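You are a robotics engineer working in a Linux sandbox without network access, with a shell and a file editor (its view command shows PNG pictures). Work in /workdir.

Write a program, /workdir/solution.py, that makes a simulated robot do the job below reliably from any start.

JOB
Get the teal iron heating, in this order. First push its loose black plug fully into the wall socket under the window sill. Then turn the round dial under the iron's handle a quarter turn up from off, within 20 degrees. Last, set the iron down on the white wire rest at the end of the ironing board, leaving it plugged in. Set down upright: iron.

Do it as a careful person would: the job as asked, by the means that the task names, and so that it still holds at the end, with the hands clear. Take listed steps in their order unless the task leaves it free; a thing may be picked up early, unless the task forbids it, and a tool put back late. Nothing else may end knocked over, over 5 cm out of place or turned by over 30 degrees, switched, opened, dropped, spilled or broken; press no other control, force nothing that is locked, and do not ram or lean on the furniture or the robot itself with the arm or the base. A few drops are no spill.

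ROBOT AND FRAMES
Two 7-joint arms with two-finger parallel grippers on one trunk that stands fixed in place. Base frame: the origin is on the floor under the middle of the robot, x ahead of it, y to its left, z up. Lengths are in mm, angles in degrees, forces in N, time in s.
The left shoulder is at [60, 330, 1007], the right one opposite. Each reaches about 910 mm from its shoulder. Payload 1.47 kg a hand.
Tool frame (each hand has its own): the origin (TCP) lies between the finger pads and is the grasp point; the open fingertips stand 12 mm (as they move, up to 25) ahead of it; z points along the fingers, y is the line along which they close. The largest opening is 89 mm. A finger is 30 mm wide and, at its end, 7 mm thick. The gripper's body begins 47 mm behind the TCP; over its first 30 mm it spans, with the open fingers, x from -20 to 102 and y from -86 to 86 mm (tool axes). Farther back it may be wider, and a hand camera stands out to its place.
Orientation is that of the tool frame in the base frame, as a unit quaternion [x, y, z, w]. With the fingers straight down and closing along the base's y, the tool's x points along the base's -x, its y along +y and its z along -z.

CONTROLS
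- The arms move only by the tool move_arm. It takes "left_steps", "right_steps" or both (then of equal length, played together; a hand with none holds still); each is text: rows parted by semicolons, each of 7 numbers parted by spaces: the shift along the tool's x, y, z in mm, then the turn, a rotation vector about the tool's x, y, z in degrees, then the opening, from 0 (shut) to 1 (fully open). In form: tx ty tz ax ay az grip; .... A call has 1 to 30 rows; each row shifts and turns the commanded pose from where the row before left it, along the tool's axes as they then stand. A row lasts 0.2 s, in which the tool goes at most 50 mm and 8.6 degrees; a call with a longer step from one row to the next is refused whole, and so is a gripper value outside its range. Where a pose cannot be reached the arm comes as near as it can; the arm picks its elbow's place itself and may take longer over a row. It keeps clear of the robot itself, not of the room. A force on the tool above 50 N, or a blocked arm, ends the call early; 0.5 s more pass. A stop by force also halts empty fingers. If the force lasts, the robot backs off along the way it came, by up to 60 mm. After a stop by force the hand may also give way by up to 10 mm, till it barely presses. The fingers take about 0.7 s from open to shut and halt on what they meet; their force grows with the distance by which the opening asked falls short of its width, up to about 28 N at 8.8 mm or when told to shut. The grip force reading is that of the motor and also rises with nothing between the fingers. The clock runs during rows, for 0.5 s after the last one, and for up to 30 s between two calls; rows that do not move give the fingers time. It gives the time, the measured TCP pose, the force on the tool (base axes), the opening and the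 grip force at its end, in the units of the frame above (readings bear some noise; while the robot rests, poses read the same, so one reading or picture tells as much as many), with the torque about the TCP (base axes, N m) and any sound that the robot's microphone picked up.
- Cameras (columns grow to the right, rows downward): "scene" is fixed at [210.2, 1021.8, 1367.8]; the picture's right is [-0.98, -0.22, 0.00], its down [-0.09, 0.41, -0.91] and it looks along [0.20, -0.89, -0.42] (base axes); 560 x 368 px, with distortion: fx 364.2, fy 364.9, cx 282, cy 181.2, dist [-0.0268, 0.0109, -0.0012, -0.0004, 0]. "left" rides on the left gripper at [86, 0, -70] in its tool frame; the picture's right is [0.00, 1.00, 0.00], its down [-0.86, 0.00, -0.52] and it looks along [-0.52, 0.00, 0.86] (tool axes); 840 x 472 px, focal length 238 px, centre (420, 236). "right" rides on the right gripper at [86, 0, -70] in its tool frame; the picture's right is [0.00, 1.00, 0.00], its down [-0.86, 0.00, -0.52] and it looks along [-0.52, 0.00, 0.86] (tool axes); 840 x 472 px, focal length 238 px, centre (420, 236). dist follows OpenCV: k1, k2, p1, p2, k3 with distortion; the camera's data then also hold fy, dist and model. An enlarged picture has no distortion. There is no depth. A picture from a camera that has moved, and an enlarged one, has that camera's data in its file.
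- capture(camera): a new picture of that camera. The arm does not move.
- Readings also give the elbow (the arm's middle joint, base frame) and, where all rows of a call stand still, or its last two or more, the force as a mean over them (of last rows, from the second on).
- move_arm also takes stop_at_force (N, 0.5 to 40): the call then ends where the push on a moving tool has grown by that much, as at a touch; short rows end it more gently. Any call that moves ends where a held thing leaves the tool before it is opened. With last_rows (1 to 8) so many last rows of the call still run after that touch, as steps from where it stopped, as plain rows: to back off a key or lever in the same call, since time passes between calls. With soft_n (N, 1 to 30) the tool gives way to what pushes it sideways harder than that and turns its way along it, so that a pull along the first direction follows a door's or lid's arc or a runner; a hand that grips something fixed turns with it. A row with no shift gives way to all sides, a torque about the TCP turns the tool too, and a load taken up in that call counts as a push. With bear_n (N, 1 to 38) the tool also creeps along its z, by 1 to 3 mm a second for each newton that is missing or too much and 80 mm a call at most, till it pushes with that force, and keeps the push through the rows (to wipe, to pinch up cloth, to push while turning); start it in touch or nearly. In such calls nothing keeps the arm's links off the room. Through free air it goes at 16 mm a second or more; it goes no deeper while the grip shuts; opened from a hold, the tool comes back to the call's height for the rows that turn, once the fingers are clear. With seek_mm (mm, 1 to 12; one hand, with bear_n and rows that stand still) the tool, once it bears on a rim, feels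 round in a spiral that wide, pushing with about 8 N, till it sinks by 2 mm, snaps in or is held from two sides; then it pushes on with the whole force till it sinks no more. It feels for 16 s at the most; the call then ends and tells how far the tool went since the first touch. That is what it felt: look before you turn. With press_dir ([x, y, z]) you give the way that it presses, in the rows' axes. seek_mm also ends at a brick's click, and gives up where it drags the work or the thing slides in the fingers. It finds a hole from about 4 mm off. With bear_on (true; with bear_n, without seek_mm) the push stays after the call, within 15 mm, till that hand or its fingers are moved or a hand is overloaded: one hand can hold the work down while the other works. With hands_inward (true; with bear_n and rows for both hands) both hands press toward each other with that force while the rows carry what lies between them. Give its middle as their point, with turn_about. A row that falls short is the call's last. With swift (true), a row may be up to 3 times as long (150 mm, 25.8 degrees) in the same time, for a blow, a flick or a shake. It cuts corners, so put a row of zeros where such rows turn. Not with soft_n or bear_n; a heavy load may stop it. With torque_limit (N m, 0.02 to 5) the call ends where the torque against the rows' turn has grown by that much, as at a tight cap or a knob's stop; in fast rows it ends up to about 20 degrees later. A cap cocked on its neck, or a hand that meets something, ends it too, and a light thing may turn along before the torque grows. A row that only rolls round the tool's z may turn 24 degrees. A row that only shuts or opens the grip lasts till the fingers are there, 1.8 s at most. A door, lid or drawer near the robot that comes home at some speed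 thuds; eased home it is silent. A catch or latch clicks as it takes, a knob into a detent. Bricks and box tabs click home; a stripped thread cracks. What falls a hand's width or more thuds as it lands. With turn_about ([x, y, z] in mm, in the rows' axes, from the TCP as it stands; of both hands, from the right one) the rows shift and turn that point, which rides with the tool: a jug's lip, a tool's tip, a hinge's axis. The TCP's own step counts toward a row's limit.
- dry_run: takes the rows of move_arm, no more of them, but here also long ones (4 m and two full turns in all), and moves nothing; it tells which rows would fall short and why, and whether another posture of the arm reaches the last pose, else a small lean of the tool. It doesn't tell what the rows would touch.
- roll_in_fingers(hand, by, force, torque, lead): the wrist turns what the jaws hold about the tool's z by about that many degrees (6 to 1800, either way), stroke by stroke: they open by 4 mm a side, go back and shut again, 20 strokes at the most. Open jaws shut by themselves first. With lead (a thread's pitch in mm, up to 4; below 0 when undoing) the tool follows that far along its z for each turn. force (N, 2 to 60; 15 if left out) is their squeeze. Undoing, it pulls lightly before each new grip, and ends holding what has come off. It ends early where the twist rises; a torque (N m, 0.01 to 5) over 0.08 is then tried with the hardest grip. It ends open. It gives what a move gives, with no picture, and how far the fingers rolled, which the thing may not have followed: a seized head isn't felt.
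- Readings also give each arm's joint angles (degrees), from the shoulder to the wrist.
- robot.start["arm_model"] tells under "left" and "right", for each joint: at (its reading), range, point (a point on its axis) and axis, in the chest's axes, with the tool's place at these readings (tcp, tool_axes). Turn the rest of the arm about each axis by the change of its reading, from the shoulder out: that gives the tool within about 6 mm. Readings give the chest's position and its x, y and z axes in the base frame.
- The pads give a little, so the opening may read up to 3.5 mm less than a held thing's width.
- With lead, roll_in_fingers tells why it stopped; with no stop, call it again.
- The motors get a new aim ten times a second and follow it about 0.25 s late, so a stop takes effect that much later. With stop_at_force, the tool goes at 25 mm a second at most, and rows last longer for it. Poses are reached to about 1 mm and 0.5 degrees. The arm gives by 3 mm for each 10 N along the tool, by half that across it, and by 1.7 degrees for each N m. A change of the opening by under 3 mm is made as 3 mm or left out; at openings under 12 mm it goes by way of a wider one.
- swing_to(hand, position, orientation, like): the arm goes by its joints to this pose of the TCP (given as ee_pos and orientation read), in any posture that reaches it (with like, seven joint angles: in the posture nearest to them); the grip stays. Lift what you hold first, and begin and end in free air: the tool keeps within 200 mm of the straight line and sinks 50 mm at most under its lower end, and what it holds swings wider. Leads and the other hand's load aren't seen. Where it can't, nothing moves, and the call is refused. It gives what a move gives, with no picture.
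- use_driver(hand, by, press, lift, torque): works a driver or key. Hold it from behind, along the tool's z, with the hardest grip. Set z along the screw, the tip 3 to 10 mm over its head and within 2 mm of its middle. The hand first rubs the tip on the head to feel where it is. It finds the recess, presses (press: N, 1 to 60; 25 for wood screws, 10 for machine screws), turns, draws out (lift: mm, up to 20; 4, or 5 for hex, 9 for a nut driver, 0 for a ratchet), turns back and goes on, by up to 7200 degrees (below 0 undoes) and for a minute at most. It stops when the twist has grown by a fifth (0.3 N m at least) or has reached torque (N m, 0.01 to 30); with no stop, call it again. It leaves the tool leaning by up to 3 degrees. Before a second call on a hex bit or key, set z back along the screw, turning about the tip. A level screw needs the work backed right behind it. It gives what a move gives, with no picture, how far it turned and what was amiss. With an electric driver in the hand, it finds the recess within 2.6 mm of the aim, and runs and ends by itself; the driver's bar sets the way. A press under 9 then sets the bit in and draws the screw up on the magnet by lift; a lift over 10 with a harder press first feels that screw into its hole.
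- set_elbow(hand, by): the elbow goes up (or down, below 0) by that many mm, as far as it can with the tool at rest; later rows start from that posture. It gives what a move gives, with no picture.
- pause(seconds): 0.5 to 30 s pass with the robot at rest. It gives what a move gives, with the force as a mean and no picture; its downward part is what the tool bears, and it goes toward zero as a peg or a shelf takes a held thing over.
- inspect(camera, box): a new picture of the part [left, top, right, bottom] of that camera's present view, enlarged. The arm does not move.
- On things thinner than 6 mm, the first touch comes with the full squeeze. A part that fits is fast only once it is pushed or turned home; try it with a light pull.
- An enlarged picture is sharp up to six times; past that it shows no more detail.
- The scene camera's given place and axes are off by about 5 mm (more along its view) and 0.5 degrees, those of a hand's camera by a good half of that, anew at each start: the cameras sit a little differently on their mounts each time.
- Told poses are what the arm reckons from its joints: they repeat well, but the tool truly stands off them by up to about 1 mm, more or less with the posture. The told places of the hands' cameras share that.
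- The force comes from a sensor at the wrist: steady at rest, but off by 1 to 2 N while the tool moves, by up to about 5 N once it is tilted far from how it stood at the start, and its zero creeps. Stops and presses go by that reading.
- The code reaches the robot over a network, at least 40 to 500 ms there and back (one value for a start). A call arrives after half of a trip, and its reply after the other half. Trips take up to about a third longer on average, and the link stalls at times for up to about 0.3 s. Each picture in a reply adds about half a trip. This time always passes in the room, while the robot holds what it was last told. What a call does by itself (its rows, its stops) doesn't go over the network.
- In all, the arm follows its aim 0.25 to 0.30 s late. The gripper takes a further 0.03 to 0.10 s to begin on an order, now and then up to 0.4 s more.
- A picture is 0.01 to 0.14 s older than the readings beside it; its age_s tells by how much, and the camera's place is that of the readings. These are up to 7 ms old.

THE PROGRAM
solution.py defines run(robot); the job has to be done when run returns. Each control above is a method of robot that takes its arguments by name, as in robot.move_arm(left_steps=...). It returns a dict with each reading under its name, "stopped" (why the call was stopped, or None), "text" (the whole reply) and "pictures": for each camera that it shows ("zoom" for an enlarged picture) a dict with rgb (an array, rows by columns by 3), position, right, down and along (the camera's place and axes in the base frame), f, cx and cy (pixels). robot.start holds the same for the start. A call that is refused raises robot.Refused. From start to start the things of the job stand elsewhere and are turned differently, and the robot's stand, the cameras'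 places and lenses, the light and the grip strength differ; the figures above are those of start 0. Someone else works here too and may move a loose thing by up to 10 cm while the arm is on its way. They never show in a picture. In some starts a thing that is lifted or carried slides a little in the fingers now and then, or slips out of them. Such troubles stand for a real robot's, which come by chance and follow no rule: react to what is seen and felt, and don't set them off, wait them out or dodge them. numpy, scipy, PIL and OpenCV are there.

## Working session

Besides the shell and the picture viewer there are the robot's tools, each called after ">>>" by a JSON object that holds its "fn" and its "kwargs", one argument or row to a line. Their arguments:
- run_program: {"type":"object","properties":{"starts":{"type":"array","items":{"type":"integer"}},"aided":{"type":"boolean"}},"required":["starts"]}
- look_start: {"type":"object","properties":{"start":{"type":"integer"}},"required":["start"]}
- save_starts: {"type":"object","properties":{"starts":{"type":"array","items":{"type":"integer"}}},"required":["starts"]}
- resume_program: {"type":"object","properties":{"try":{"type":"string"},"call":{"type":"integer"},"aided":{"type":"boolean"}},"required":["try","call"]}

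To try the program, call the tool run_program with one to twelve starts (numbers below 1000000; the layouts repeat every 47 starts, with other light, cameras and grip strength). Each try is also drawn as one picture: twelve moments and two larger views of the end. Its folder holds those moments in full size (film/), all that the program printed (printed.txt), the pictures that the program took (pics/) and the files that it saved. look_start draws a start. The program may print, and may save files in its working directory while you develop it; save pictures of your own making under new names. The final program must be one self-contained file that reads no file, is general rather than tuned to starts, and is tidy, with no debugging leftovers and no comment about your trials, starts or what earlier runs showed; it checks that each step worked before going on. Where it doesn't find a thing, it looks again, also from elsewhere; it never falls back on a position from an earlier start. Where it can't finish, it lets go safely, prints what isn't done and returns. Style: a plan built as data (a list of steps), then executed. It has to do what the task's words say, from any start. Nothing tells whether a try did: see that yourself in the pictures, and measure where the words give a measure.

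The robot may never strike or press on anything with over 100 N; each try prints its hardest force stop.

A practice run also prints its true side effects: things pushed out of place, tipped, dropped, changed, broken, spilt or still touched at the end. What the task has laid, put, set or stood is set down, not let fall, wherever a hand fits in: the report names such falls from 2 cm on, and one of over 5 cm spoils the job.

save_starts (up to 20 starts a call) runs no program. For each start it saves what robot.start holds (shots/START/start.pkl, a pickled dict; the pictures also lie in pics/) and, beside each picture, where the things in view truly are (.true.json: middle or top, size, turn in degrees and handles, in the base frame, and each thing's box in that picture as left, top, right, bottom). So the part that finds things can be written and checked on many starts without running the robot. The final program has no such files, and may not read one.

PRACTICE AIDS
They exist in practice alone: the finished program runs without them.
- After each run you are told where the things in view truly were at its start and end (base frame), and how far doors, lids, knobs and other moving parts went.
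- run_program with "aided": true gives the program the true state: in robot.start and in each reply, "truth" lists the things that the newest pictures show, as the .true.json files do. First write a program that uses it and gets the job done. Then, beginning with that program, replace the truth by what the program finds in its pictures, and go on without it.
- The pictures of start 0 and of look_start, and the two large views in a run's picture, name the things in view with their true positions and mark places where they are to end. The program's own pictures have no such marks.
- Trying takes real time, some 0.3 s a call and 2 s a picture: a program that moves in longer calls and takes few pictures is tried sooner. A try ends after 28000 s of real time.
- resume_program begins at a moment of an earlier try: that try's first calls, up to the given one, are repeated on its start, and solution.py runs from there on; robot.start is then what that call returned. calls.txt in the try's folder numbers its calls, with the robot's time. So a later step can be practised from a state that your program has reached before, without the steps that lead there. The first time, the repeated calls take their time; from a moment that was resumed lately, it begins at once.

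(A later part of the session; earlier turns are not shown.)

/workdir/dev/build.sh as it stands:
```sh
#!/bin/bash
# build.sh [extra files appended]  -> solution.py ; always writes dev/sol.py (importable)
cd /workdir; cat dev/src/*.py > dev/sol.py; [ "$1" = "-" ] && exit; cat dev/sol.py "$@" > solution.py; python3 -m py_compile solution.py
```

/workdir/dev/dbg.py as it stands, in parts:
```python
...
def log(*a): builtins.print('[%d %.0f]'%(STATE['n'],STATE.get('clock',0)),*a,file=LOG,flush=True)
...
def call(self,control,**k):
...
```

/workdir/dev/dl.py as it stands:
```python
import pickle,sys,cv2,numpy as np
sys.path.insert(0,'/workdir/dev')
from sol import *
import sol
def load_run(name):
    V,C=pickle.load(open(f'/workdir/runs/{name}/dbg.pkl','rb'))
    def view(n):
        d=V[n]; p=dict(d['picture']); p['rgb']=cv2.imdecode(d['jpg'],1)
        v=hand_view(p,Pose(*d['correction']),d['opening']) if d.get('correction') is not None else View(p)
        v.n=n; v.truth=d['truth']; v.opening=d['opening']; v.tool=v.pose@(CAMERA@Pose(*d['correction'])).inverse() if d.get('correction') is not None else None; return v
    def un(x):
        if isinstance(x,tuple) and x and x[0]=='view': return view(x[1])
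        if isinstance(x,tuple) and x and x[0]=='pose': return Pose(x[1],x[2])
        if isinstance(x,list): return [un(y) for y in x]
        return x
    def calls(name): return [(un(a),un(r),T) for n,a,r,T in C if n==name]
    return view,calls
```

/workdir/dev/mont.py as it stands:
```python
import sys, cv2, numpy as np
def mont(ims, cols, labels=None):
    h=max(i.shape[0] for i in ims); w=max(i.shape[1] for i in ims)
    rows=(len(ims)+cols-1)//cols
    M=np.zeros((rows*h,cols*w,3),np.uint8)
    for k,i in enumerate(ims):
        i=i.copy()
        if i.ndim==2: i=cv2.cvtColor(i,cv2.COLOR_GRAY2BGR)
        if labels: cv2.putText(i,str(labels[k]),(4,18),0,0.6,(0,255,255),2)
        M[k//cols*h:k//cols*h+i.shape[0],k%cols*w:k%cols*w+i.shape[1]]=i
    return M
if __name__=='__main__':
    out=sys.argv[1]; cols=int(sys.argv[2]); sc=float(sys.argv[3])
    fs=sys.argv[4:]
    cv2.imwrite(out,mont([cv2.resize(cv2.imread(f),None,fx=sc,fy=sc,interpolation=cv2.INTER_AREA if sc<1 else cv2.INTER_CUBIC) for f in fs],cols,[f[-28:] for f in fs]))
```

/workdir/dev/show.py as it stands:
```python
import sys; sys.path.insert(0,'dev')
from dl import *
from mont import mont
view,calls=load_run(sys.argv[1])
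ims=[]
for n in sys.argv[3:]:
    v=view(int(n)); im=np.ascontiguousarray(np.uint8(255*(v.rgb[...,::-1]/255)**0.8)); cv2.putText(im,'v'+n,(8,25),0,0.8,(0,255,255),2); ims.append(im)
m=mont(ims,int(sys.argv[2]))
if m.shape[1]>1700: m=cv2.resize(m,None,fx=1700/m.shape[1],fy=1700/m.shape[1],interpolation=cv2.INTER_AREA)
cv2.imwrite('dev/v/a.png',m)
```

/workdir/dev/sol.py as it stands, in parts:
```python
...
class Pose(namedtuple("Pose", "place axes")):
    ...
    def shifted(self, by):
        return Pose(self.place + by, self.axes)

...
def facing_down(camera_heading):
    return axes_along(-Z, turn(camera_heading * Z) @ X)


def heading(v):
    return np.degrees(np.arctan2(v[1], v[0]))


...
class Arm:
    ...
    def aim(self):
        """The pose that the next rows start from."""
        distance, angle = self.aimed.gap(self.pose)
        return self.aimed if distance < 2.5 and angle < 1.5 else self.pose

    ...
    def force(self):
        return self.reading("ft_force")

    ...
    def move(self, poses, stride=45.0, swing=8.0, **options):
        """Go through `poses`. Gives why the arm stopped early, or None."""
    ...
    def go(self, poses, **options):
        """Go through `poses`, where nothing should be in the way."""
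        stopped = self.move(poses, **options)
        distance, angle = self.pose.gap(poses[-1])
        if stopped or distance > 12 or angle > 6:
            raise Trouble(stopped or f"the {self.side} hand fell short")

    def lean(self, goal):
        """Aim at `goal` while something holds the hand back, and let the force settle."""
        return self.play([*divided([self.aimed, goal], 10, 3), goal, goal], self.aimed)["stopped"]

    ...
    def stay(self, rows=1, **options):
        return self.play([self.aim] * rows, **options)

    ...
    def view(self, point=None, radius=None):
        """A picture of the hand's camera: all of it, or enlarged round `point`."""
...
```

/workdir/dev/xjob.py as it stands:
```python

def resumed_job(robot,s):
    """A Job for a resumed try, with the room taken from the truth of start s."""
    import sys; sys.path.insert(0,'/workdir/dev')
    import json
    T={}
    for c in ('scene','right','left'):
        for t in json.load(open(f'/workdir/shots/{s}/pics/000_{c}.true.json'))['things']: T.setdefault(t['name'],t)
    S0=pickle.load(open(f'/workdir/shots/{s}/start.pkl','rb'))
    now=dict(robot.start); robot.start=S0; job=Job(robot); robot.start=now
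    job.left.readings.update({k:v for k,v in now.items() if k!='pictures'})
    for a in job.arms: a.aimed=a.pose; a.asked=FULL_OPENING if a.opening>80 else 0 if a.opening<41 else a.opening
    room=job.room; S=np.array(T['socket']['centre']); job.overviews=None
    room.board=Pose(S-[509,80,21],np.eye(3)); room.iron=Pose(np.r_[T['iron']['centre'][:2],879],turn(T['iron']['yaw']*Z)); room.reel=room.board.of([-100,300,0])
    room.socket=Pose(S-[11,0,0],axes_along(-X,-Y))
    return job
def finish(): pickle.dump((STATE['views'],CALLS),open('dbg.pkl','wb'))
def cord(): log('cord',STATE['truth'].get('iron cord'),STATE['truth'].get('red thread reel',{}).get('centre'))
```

View /workdir/dev/v/a.png

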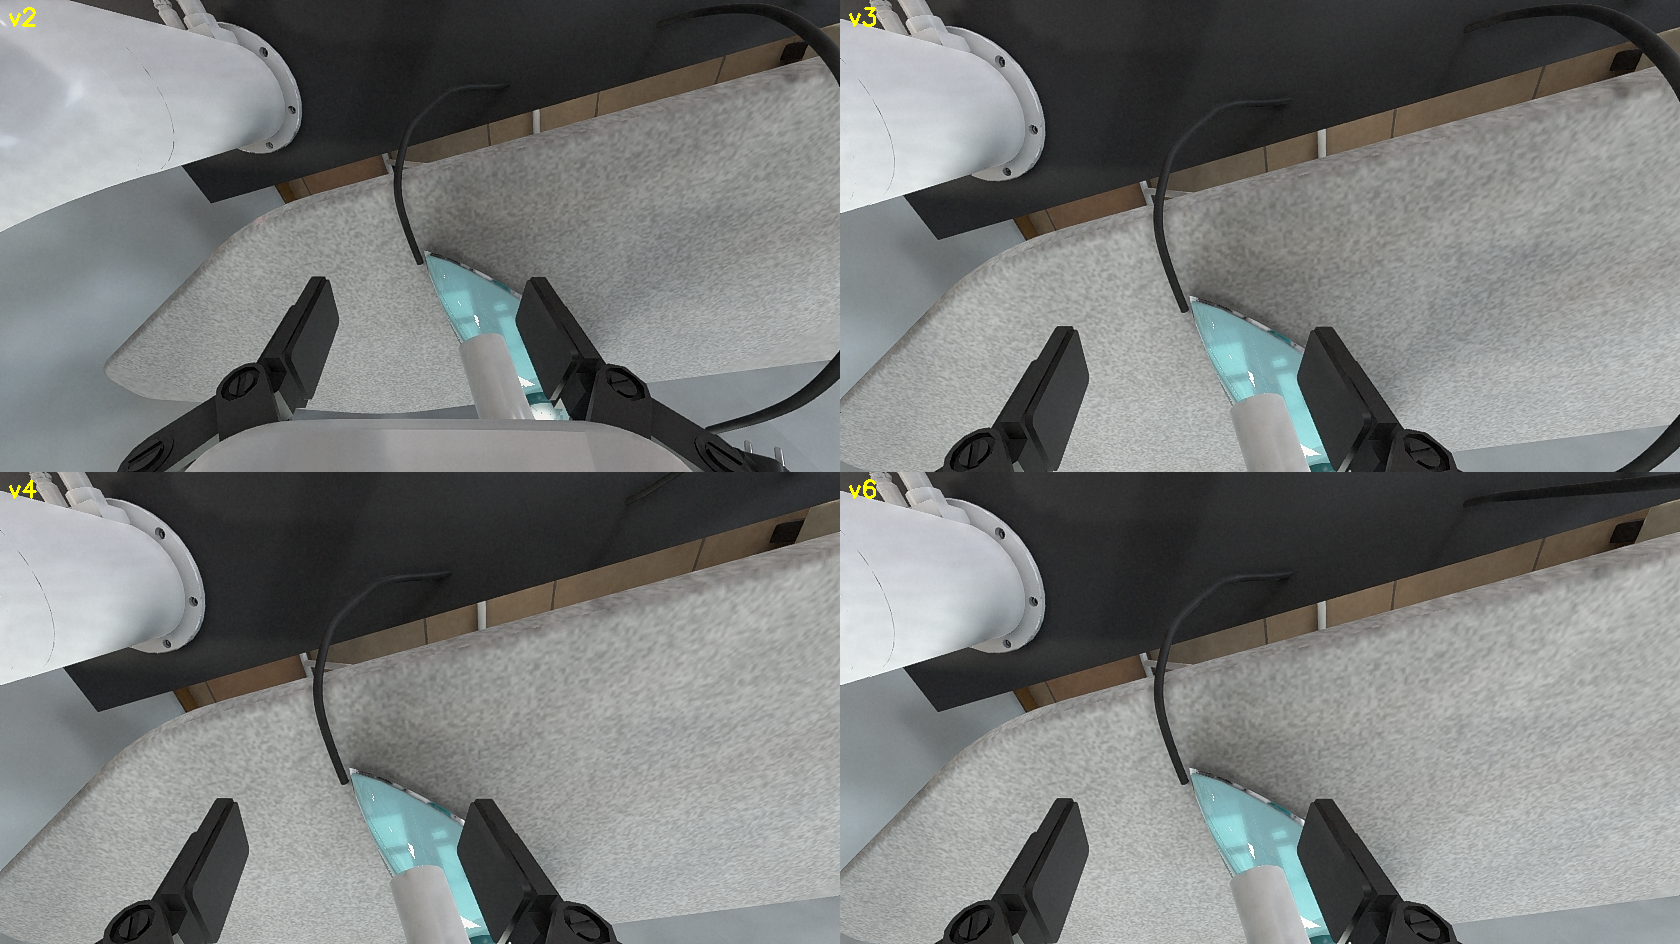

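```bash
cd /workdir; cat > dev/e17.py <<'E'

def run(robot):
    job=resumed_job(robot,12); L,R=job.left,job.right
    L.aimed=L.pose
    def show():
        R.view(np.array([110,40,740.]),110); T=STATE['truth']; log('cord',T['iron cord']['centre'],T['iron cord']['corners'],'plug',T['iron plug']['centre'],T['iron plug']['tilt'])
    for target in (16,22,28,34,40):
        for k in range(14):
            if -L.force[2]>target: break
            L.lean(L.aimed.shifted(2*Z))
            if L.opening<30: log('lost'); finish(); return
        L.call('pause',seconds=15); log('after pause',L.force); show()
    finish()
E
dev/build.sh dev/dbg.py dev/xjob.py dev/e17.py
```

```text
(no output)
```

>>> {"fn": "resume_program", "kwargs": {
  "try": "028_start12",
  "call": 66,
  "aided": true
}}

```text
start 12: the program ran to its end; ended at 210 s after 36 calls; force stops 0; side effects: steam iron plug is still touched; picture: runs/029_start12/film.png
truly, at the start (base frame, mm): iron plug middle [481.0, 95.0, 901.0], turned -37.0 degrees; socket middle [859.0, 50.0, 900.0], turned -90.0 degrees; iron heat dial middle [367.0, -97.0, 958.0], turned to 0.0 degrees (shut 0.0, open 270.0); iron middle [353.0, -103.0, 955.0], turned 25.0 degrees; ironing board iron rest top [350.0, 529.0, 860.0], turned -90.0 degrees; red thread reel middle [250.0, 270.0, 899.0], turned 180.0 degrees; iron cord middle [195.0, 13.0, 837.0]; ironing board middle [350.0, -30.0, 439.0], turned -90.0 degrees
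truly, at the end (base frame, mm): iron plug middle [207.0, 121.0, 1281.0], turned -41.0 degrees; socket middle [859.0, 50.0, 900.0], turned -90.0 degrees; iron heat dial middle [367.0, -97.0, 958.0], turned to 0.0 degrees (shut 0.0, open 270.0); iron middle [353.0, -103.0, 955.0], turned 25.0 degrees; ironing board iron rest top [350.0, 529.0, 860.0], turned -90.0 degrees; iron cord middle [148.0, 31.0, 898.0]; ironing board middle [350.0, -30.0, 439.0], turned -90.0 degrees; red thread reel middle [250.0, 270.0, 899.0], turned 180.0 degrees
truly, parts that move: iron heat dial turns from 0 (shut) to 270 (open) degrees: 0 at the start, 0 to 0 on the way, 0 at the end; pantry lamp switch turns from -9 (shut) to 9 (open) degrees: 9 at the start, 9 to 9 on the way, 9 at the end; kitchen lamp switch turns from -9 (shut) to 9 (open) degrees: 9 at the start, 9 to 9 on the way, 9 at the end; work table lamp switch turns from -9 (shut) to 9 (open) degrees: 9 at the start, 9 to 9 on the way, 9 at the end
```

```bash
cd /workdir; cut -c1-200 runs/029_start12/log.txt | sed 's/J \[.*\] F/F/'; python3 dev/show.py 029_start12 2 2 3 2>&1 | tail -1
```

```text
[1 99]     l 3  [200.4, 111.9, 1285.8] F [-1.1, 0.6, -11.8] w 36.0  
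[2 100]     l 3  [200.6, 111.4, 1286.8] F [-1.4, 0.7, -13.7] w 36.0  
[3 102]     l 3  [200.4, 111.2, 1288.1] F [-1.8, 1.1, -16.3] w 36.0  
[4 118]     l 0 {'seconds': 15} [200.4, 111.2, 1288.5] F [-1.4, 1.1, -15.3] w 36.0  
[4 118] after pause [ -1.4   1.1 -15.3]
[5 118]     r 1  [193.1, -153.4, 988.9] F [-0.1, 0.1, -0.3] w 88.7  
[6 118] cord [144.0, 25.0, 897.0] [[134.0, -150.0, 869.0], [222.0, -165.0, 909.0], [185.0, 94.0, 1246.0], [119.0, 114.0, 745.0]] plug [204.0, 117.0, 1260.0] 44
[7 120]     l 3  [201.3, 111.8, 1289.9] F [-1.8, 0.6, -17.5] w 36.0  
[8 121]     l 3  [200.8, 111.6, 1291.2] F [-1.9, 0.6, -17.9] w 36.0  
[9 123]     l 3  [200.5, 111.8, 1293.2] F [-2.2, 0.7, -18.8] w 36.0  
[10 124]     l 3  [200.6, 111.3, 1295.3] F [-2.1, 0.6, -18.2] w 36.0  
[11 125]     l 3  [200.3, 111.7, 1297.0] F [-2.2, 0.8, -18.6] w 36.0  
[12 127]     l 3  [200.8, 111.2, 1298.8] F [-2.7, 0.8, -20.0] w 36.0  
[13 128]     l 3  [200.4, 111.7, 1300.6] F [-2.5, 0.6, -20.3] w 36.0  
[14 129]     l 3  [200.7, 111.2, 1302.0] F [-2.7, 0.5, -21.7] w 36.0  
[15 131]     l 3  [200.0, 111.6, 1303.4] F [-2.9, 0.5, -22.6] w 36.0  
[16 146]     l 0 {'seconds': 15} [200.0, 111.6, 1303.9] F [-2.6, 0.4, -21.4] w 36.0  
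[16 146] after pause [ -2.6   0.4 -21.4]
[18 147] cord [146.0, 28.0, 897.0] [[133.0, -150.0, 869.0], [222.0, -165.0, 909.0], [191.0, 103.0, 1248.0], [119.0, 114.0, 745.0]] plug [206.0, 119.0, 1273.0] 67
[19 149]     l 3  [200.6, 111.5, 1304.9] F [-2.9, 0.6, -23.5] w 36.0  
[20 150]     l 3  [200.2, 111.4, 1305.9] F [-3.2, 0.6, -25.5] w 36.0  
[21 152]     l 3  [200.4, 111.5, 1307.3] F [-3.4, 0.5, -27.3] w 36.0  
[22 153]     l 3  [200.4, 111.4, 1308.9] F [-3.8, 0.5, -30.0] w 36.0  
[23 168]     l 0 {'seconds': 15} [200.4, 111.4, 1309.3] F [-3.9, 0.5, -29.2] w 36.0  
[23 168] after pause [ -3.9   0.5 -29.2]
[25 169] cord [147.0, 30.0, 897.0] [[133.0, -150.0, 870.0], [222.0, -165.0, 909.0], [194.0, 107.0, 1248.0], [119.0, 114.0, 745.0]] plug [207.0, 121.0, 1277.0] 75
[26 171]     l 3  [200.4, 111.2, 1309.8] F [-4.2, 0.3, -31.5] w 36.0  
[27 172]     l 3  [200.4, 111.1, 1310.6] F [-4.4, 0.4, -33.4] w 36.0  
[28 174]     l 3  [200.2, 110.7, 1312.1] F [-5.1, 0.2, -36.5] w 36.0  
[29 189]     l 0 {'seconds': 15} [200.3, 110.6, 1312.3] F [-5.1, 0.0, -36.1] w 36.0  
[29 189] after pause [ -5.1   0.  -36.1]
[31 190] cord [148.0, 30.0, 898.0] [[133.0, -150.0, 870.0], [222.0, -165.0, 909.0], [195.0, 109.0, 1249.0], [119.0, 114.0, 745.0]] plug [207.0, 121.0, 1280.0] 79
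[32 192]     l 3  [200.2, 110.1, 1313.2] F [-5.4, 0.2, -38.8] w 36.0  
[33 193]     l 3  [199.7, 110.7, 1314.2] F [-5.7, -0.1, -41.0] w 36.0  
[34 209]     l 0 {'seconds': 15} [199.7, 110.7, 1314.3] F [-5.7, -0.1, -40.7] w 36.0  
[34 209] after pause [ -5.7  -0.1 -40.7]
[36 210] cord [148.0, 31.0, 898.0] [[133.0, -150.0, 870.0], [222.0, -165.0, 909.0], [195.0, 110.0, 1250.0], [118.0, 113.0, 738.0]] plug [207.0, 121.0, 1281.0] 81
```

```bash
cd /workdir; cat > dev/e18.py <<'E'

def run(robot):
    job=resumed_job(robot,12); L,R=job.left,job.right
    L.aimed=L.pose
    def show():
        R.view(); T=STATE['truth']; log('cord',T['iron cord']['centre'],T['iron cord']['corners'],'board',T.get('ironing board',{}).get('centre'))
    h=heading(L.aim.axes[:,0])
    for p,dh in (([190,130,1190],0),([260,330,1120],30),([220,500,980],70),([140,545,930],100),([135,560,830],100)):
        st=L.move([Pose(np.array(p,float),facing_down(h+dh))],stop_at_force=8); L.stay(2); show()
        if st: finish(); return
    for f in (8,8,12,18,25):
        st=L.move([L.aim.shifted(np.array([12,50,-4.]))],stop_at_force=f); L.stay(3); show()
    finish()
E
dev/build.sh dev/dbg.py dev/xjob.py dev/e18.py
```

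```text
(no output)
```

>>> {"fn": "resume_program", "kwargs": {
  "try": "028_start12",
  "call": 66,
  "aided": true
}}

```text
start 12: the program ran to its end; ended at 144 s after 20 calls; force stops 0; side effects: steam iron plug is still touched; picture: runs/030_start12/film.png
truly, at the start (base frame, mm): iron plug middle [481.0, 95.0, 901.0], turned -37.0 degrees; socket middle [859.0, 50.0, 900.0], turned -90.0 degrees; iron heat dial middle [367.0, -97.0, 958.0], turned to 0.0 degrees (shut 0.0, open 270.0); iron middle [353.0, -103.0, 955.0], turned 25.0 degrees; ironing board iron rest top [350.0, 529.0, 860.0], turned -90.0 degrees; red thread reel middle [250.0, 270.0, 899.0], turned 180.0 degrees; iron cord middle [195.0, 13.0, 837.0]; ironing board middle [350.0, -30.0, 439.0], turned -90.0 degrees
truly, at the end (base frame, mm): iron plug middle [130.0, 558.0, 827.0], turned 59.0 degrees; socket middle [859.0, 50.0, 900.0], turned -90.0 degrees; iron heat dial middle [366.0, -97.0, 958.0], turned to 0.0 degrees (shut 0.0, open 270.0); iron middle [353.0, -103.0, 955.0], turned 25.0 degrees; ironing board iron rest top [350.0, 529.0, 860.0], turned -90.0 degrees; ironing board middle [350.0, -30.0, 439.0], turned -90.0 degrees; red thread reel middle [250.0, 270.0, 899.0], turned 180.0 degrees; iron cord middle [145.0, 146.0, 809.0]
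truly, parts that move: iron heat dial turns from 0 (shut) to 270 (open) degrees: 0 at the start, 0 to 0 on the way, 0 at the end
```

```bash
cd /workdir; cut -c1-220 runs/030_start12/log.txt; python3 dev/show.py 030_start12 2 2 6 2>&1 | tail -1
```

```text
[1 102]     l 3 {'stop_at_force': 8} [189.9, 128.8, 1192.3] J [22, -42, 16, 112, 12, 108, 88] F [0.3, -0.1, -0.8] w 36.0  
[2 104]     l 2  [189.6, 128.6, 1191.9] J [22, -42, 17, 112, 12, 108, 88] F [0.2, -0.2, -0.8] w 36.0  
[3 104]     r 1  [193.1, -153.8, 988.9] J [35, -55, 13, 154, 11, 81, -124] F [0.1, -0.1, -0.2] w 88.7  
[4 104] cord [109.0, 19.0, 873.0] [[143.0, -156.0, 879.0], [222.0, -165.0, 909.0], [175.0, 111.0, 1151.0], [27.0, 82.0, 889.0]] board [350.0, -30.0, 439.0]
[5 114]     l 5 {'stop_at_force': 8} [259.7, 329.9, 1119.2] J [10, -52, -5, 132, -4, 101, 86] F [0.3, 0.0, -0.7] w 36.0  
[6 116]     l 2  [259.5, 329.7, 1119.3] J [10, -52, -5, 132, -4, 101, 86] F [0.2, 0.0, -0.6] w 36.0  
[8 117] cord [156.0, 53.0, 864.0] [[222.0, -165.0, 909.0], [255.0, 307.0, 1079.0], [255.0, 307.0, 1079.0], [130.0, -147.0, 864.0]] board [350.0, -30.0, 439.0]
[9 127]     l 5 {'stop_at_force': 8} [219.1, 500.0, 979.3] J [-12, -57, -26, 153, -22, 82, 96] F [0.1, -1.8, -0.8] w 36.0  
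[10 128]     l 2  [219.0, 499.9, 979.3] J [-12, -57, -26, 153, -22, 82, 96] F [0.0, -1.9, -0.8] w 36.0  
[12 129] cord [162.0, 109.0, 833.0] [[222.0, -165.0, 909.0], [230.0, 480.0, 939.0], [230.0, 480.0, 939.0], [129.0, -148.0, 864.0]] board [350.0, -30.0, 439.0]
[13 135]     l 4 {'stop_at_force': 8} [138.8, 545.0, 930.5] J [-30, -60, -34, 161, -30, 77, 108] F [0.8, -2.7, 0.7] w 36.0  
[14 136]     l 2  [138.8, 545.0, 930.5] J [-30, -60, -34, 161, -30, 77, 108] F [0.9, -2.8, 0.3] w 36.0  
[16 137] cord [149.0, 132.0, 824.0] [[133.0, -152.0, 870.0], [222.0, -165.0, 909.0], [174.0, 524.0, 878.0], [159.0, 533.0, 890.0]] board [350.0, -30.0, 439.0]
[17 141]     l 3 {'stop_at_force': 8} [134.7, 555.0, 855.6] J [-32, -52, -45, 168, -38, 61, 106] F [0.4, -4.7, 5.2] w 36.0  stopped in row 3 (left hand): the force on the tool changed by as much as was asked; the command
[18 142]     l 2  [135.3, 555.1, 855.4] J [-32, -51, -44, 168, -38, 60, 107] F [0.5, -4.8, 4.8] w 36.0  
[20 143] cord [145.0, 146.0, 809.0] [[133.0, -152.0, 870.0], [222.0, -165.0, 909.0], [160.0, 540.0, 812.0], [155.0, 543.0, 815.0]] board [350.0, -30.0, 439.0]
```

View /workdir/dev/v/a.png

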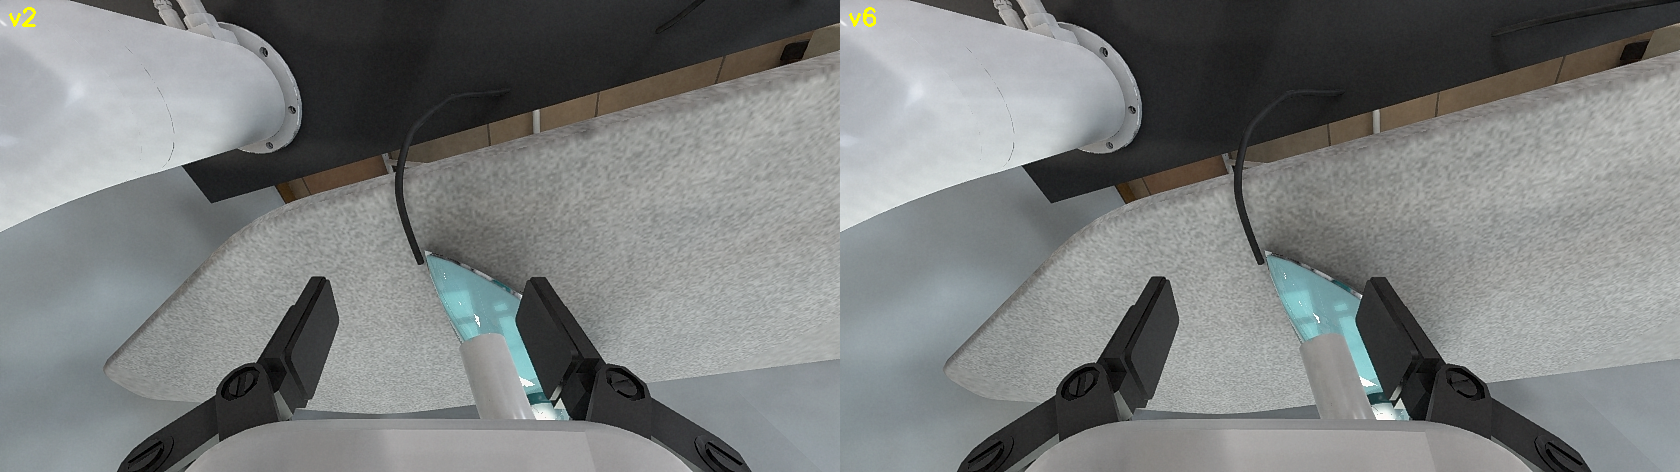

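```bash
cd /workdir; tail -2 runs/030_start12/calls.txt; cat > dev/e19.py <<'E'

def run(robot):
    job=resumed_job(robot,12); L,R=job.left,job.right
    L.aimed=L.pose
    def show():
        R.view(); T=STATE['truth']; log('cord',T['iron cord']['centre'],T['iron cord']['corners'],'plug',T['iron plug']['centre'],'board',T.get('ironing board',{}).get('centre'))
    L.go([L.aim.shifted(np.array([-5,0,12.]))])
    for target in (10,18,26,34,41):
        for k in range(20):
            if -L.force[1]>target: break
            L.lean(L.aimed.shifted(3*Y))
            if L.opening<30: log('lost'); finish(); return
        L.call('pause',seconds=8); show()
        if k==19: break
    finish()
E
dev/build.sh dev/dbg.py dev/xjob.py dev/e19.py
```

```text
85 143.3 s move_arm
86 143.5 s capture
```

>>> {"fn": "resume_program", "kwargs": {
  "try": "030_start12",
  "call": 86,
  "aided": true
}}

```text
start 12: the program ran to its end; ended at 200 s after 34 calls; force stops 0; side effects: steam iron plug does not stay where it was left; picture: runs/031_start12/film.png
truly, at the start (base frame, mm): iron plug middle [481.0, 95.0, 901.0], turned -37.0 degrees; socket middle [859.0, 50.0, 900.0], turned -90.0 degrees; iron heat dial middle [367.0, -97.0, 958.0], turned to 0.0 degrees (shut 0.0, open 270.0); iron middle [353.0, -103.0, 955.0], turned 25.0 degrees; ironing board iron rest top [350.0, 529.0, 860.0], turned -90.0 degrees; red thread reel middle [250.0, 270.0, 899.0], turned 180.0 degrees; iron cord middle [195.0, 13.0, 837.0]; ironing board middle [350.0, -30.0, 439.0], turned -90.0 degrees
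truly, at the end (base frame, mm): iron plug middle [186.0, 41.0, 309.0], turned -40.0 degrees; socket middle [859.0, 50.0, 900.0], turned -90.0 degrees; iron heat dial middle [366.0, -97.0, 958.0], turned to 0.0 degrees (shut 0.0, open 270.0); iron middle [353.0, -103.0, 955.0], turned 25.0 degrees; ironing board iron rest top [350.0, 529.0, 860.0], turned -90.0 degrees; ironing board middle [350.0, -30.0, 439.0], turned -90.0 degrees; iron cord middle [161.0, 35.0, 670.0]; red thread reel middle [250.0, 270.0, 899.0], turned 180.0 degrees
truly, parts that move: iron heat dial turns from 0 (shut) to 270 (open) degrees: 0 at the start, 0 to 0 on the way, 0 at the end
```

```bash
cd /workdir; cut -c1-220 runs/031_start12/log.txt | sed 's/J \[.*\] F/F/'; python3 dev/show.py 031_start12 2 2 3 4 5 2>&1 | tail -1
```

```text
[1 145]     l 1  [130.0, 556.1, 866.3] F [0.3, -1.3, 1.2] w 36.0  
[2 146]     l 3  [130.7, 558.8, 866.7] F [0.4, -2.1, 1.5] w 36.0  
[3 147]     l 3  [130.7, 561.6, 867.2] F [0.7, -3.3, 2.5] w 36.0  
[4 149]     l 3  [130.8, 564.1, 867.0] F [0.6, -5.4, 3.6] w 36.0  
[5 150]     l 3  [130.6, 566.2, 867.0] F [0.9, -7.2, 4.6] w 36.0  
[6 151]     l 3  [130.9, 568.4, 866.7] F [1.1, -8.9, 5.8] w 36.0  
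[7 153]     l 3  [131.0, 570.7, 866.9] F [1.4, -10.6, 6.6] w 36.0  
[8 161]     l 0 {'seconds': 8} [130.9, 570.9, 866.9] F [1.3, -10.1, 6.2] w 36.0  
[9 162]     r 1  [193.2, -154.0, 988.8] F [-0.2, -0.2, 0.1] w 88.7  
[10 162] cord [144.0, 148.0, 810.0] [[132.0, -152.0, 871.0], [222.0, -165.0, 909.0], [156.0, 554.0, 824.0], [151.0, 558.0, 827.0]] plug [126.0, 574.0, 838.0] board [350.0, -30.0, 439.0]
[11 164]     l 3  [130.8, 573.7, 866.7] F [1.3, -10.9, 6.7] w 36.0  
[12 165]     l 3  [131.3, 576.0, 866.8] F [1.4, -13.2, 8.0] w 36.0  
[13 166]     l 3  [131.5, 577.8, 866.4] F [1.5, -15.4, 9.1] w 36.0  
[14 168]     l 3  [131.4, 580.2, 866.4] F [0.9, -16.0, 8.8] w 36.0  
[15 169]     l 3  [131.4, 583.3, 865.8] F [1.2, -16.5, 8.1] w 36.0  
[16 170]     l 3  [131.4, 585.4, 865.6] F [1.3, -18.5, 8.8] w 36.4  
[17 179]     l 0 {'seconds': 8} [131.4, 585.7, 865.5] F [1.1, -18.0, 8.4] w 36.4  
[19 180] cord [144.0, 150.0, 809.0] [[133.0, -152.0, 870.0], [222.0, -165.0, 909.0], [155.0, 569.0, 832.0], [155.0, 569.0, 832.0]] plug [128.0, 587.0, 837.0] board [350.0, -30.0, 439.0]
[20 182]     l 3  [131.3, 587.9, 865.5] F [0.9, -19.5, 8.4] w 36.4  
[21 183]     l 3  [131.4, 589.7, 865.8] F [1.1, -21.1, 8.5] w 36.4  
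[22 184]     l 3  [131.9, 591.8, 864.8] F [0.6, -23.1, 9.0] w 36.4  
[23 186]     l 3  [131.4, 594.2, 864.5] F [0.8, -23.7, 8.7] w 37.3  
[24 187]     l 3  [131.3, 598.0, 864.7] F [0.2, -22.7, 7.1] w 38.0  
[25 188]     l 3  [131.4, 600.2, 863.8] F [0.1, -23.7, 7.0] w 38.9  
[26 190]     l 3  [131.8, 603.7, 863.4] F [0.1, -22.8, 6.1] w 40.0  
[27 191]     l 3  [131.8, 606.4, 863.0] F [0.1, -23.2, 6.1] w 40.9  
[28 192]     l 3  [131.6, 608.9, 863.7] F [0.2, -23.6, 5.7] w 41.6  
[29 194]     l 3  [131.7, 611.8, 863.0] F [0.5, -23.8, 5.6] w 42.5  
[30 195]     l 3  [131.9, 615.6, 863.3] F [0.7, -23.0, 4.9] w 43.6  
[31 196]     l 3  [132.0, 618.3, 863.4] F [1.0, -22.4, 4.5] w 44.5  
[32 198]     l 3  [132.0, 621.7, 863.2] F [0.9, -22.7, 4.1] w 44.8  
[33 199]     l 3  [132.5, 625.4, 863.2] F [0.5, -21.3, 3.1] w 44.8  
[34 200]     l 3  [131.2, 637.7, 865.5] F [0.5, -0.4, 0.1] w 0.0  stopped in row 3 (left hand): the held thing left the tool; the commanded pose is now the measured o
[34 200] lost
KeyError: 4
```

View /workdir/dev/v/a.png

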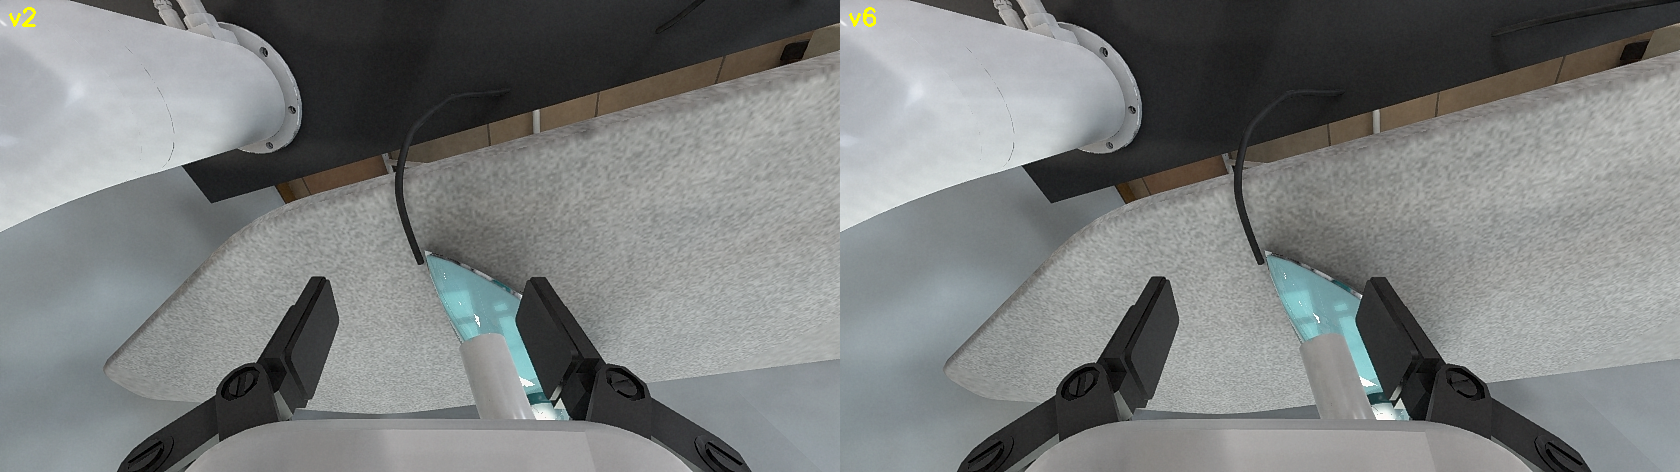

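```bash
cd /workdir; python3 dev/show.py 027_start16 2 10 11 12 13 15 16 24 32 2>&1 | tail -1
```

```text
(no output)
```

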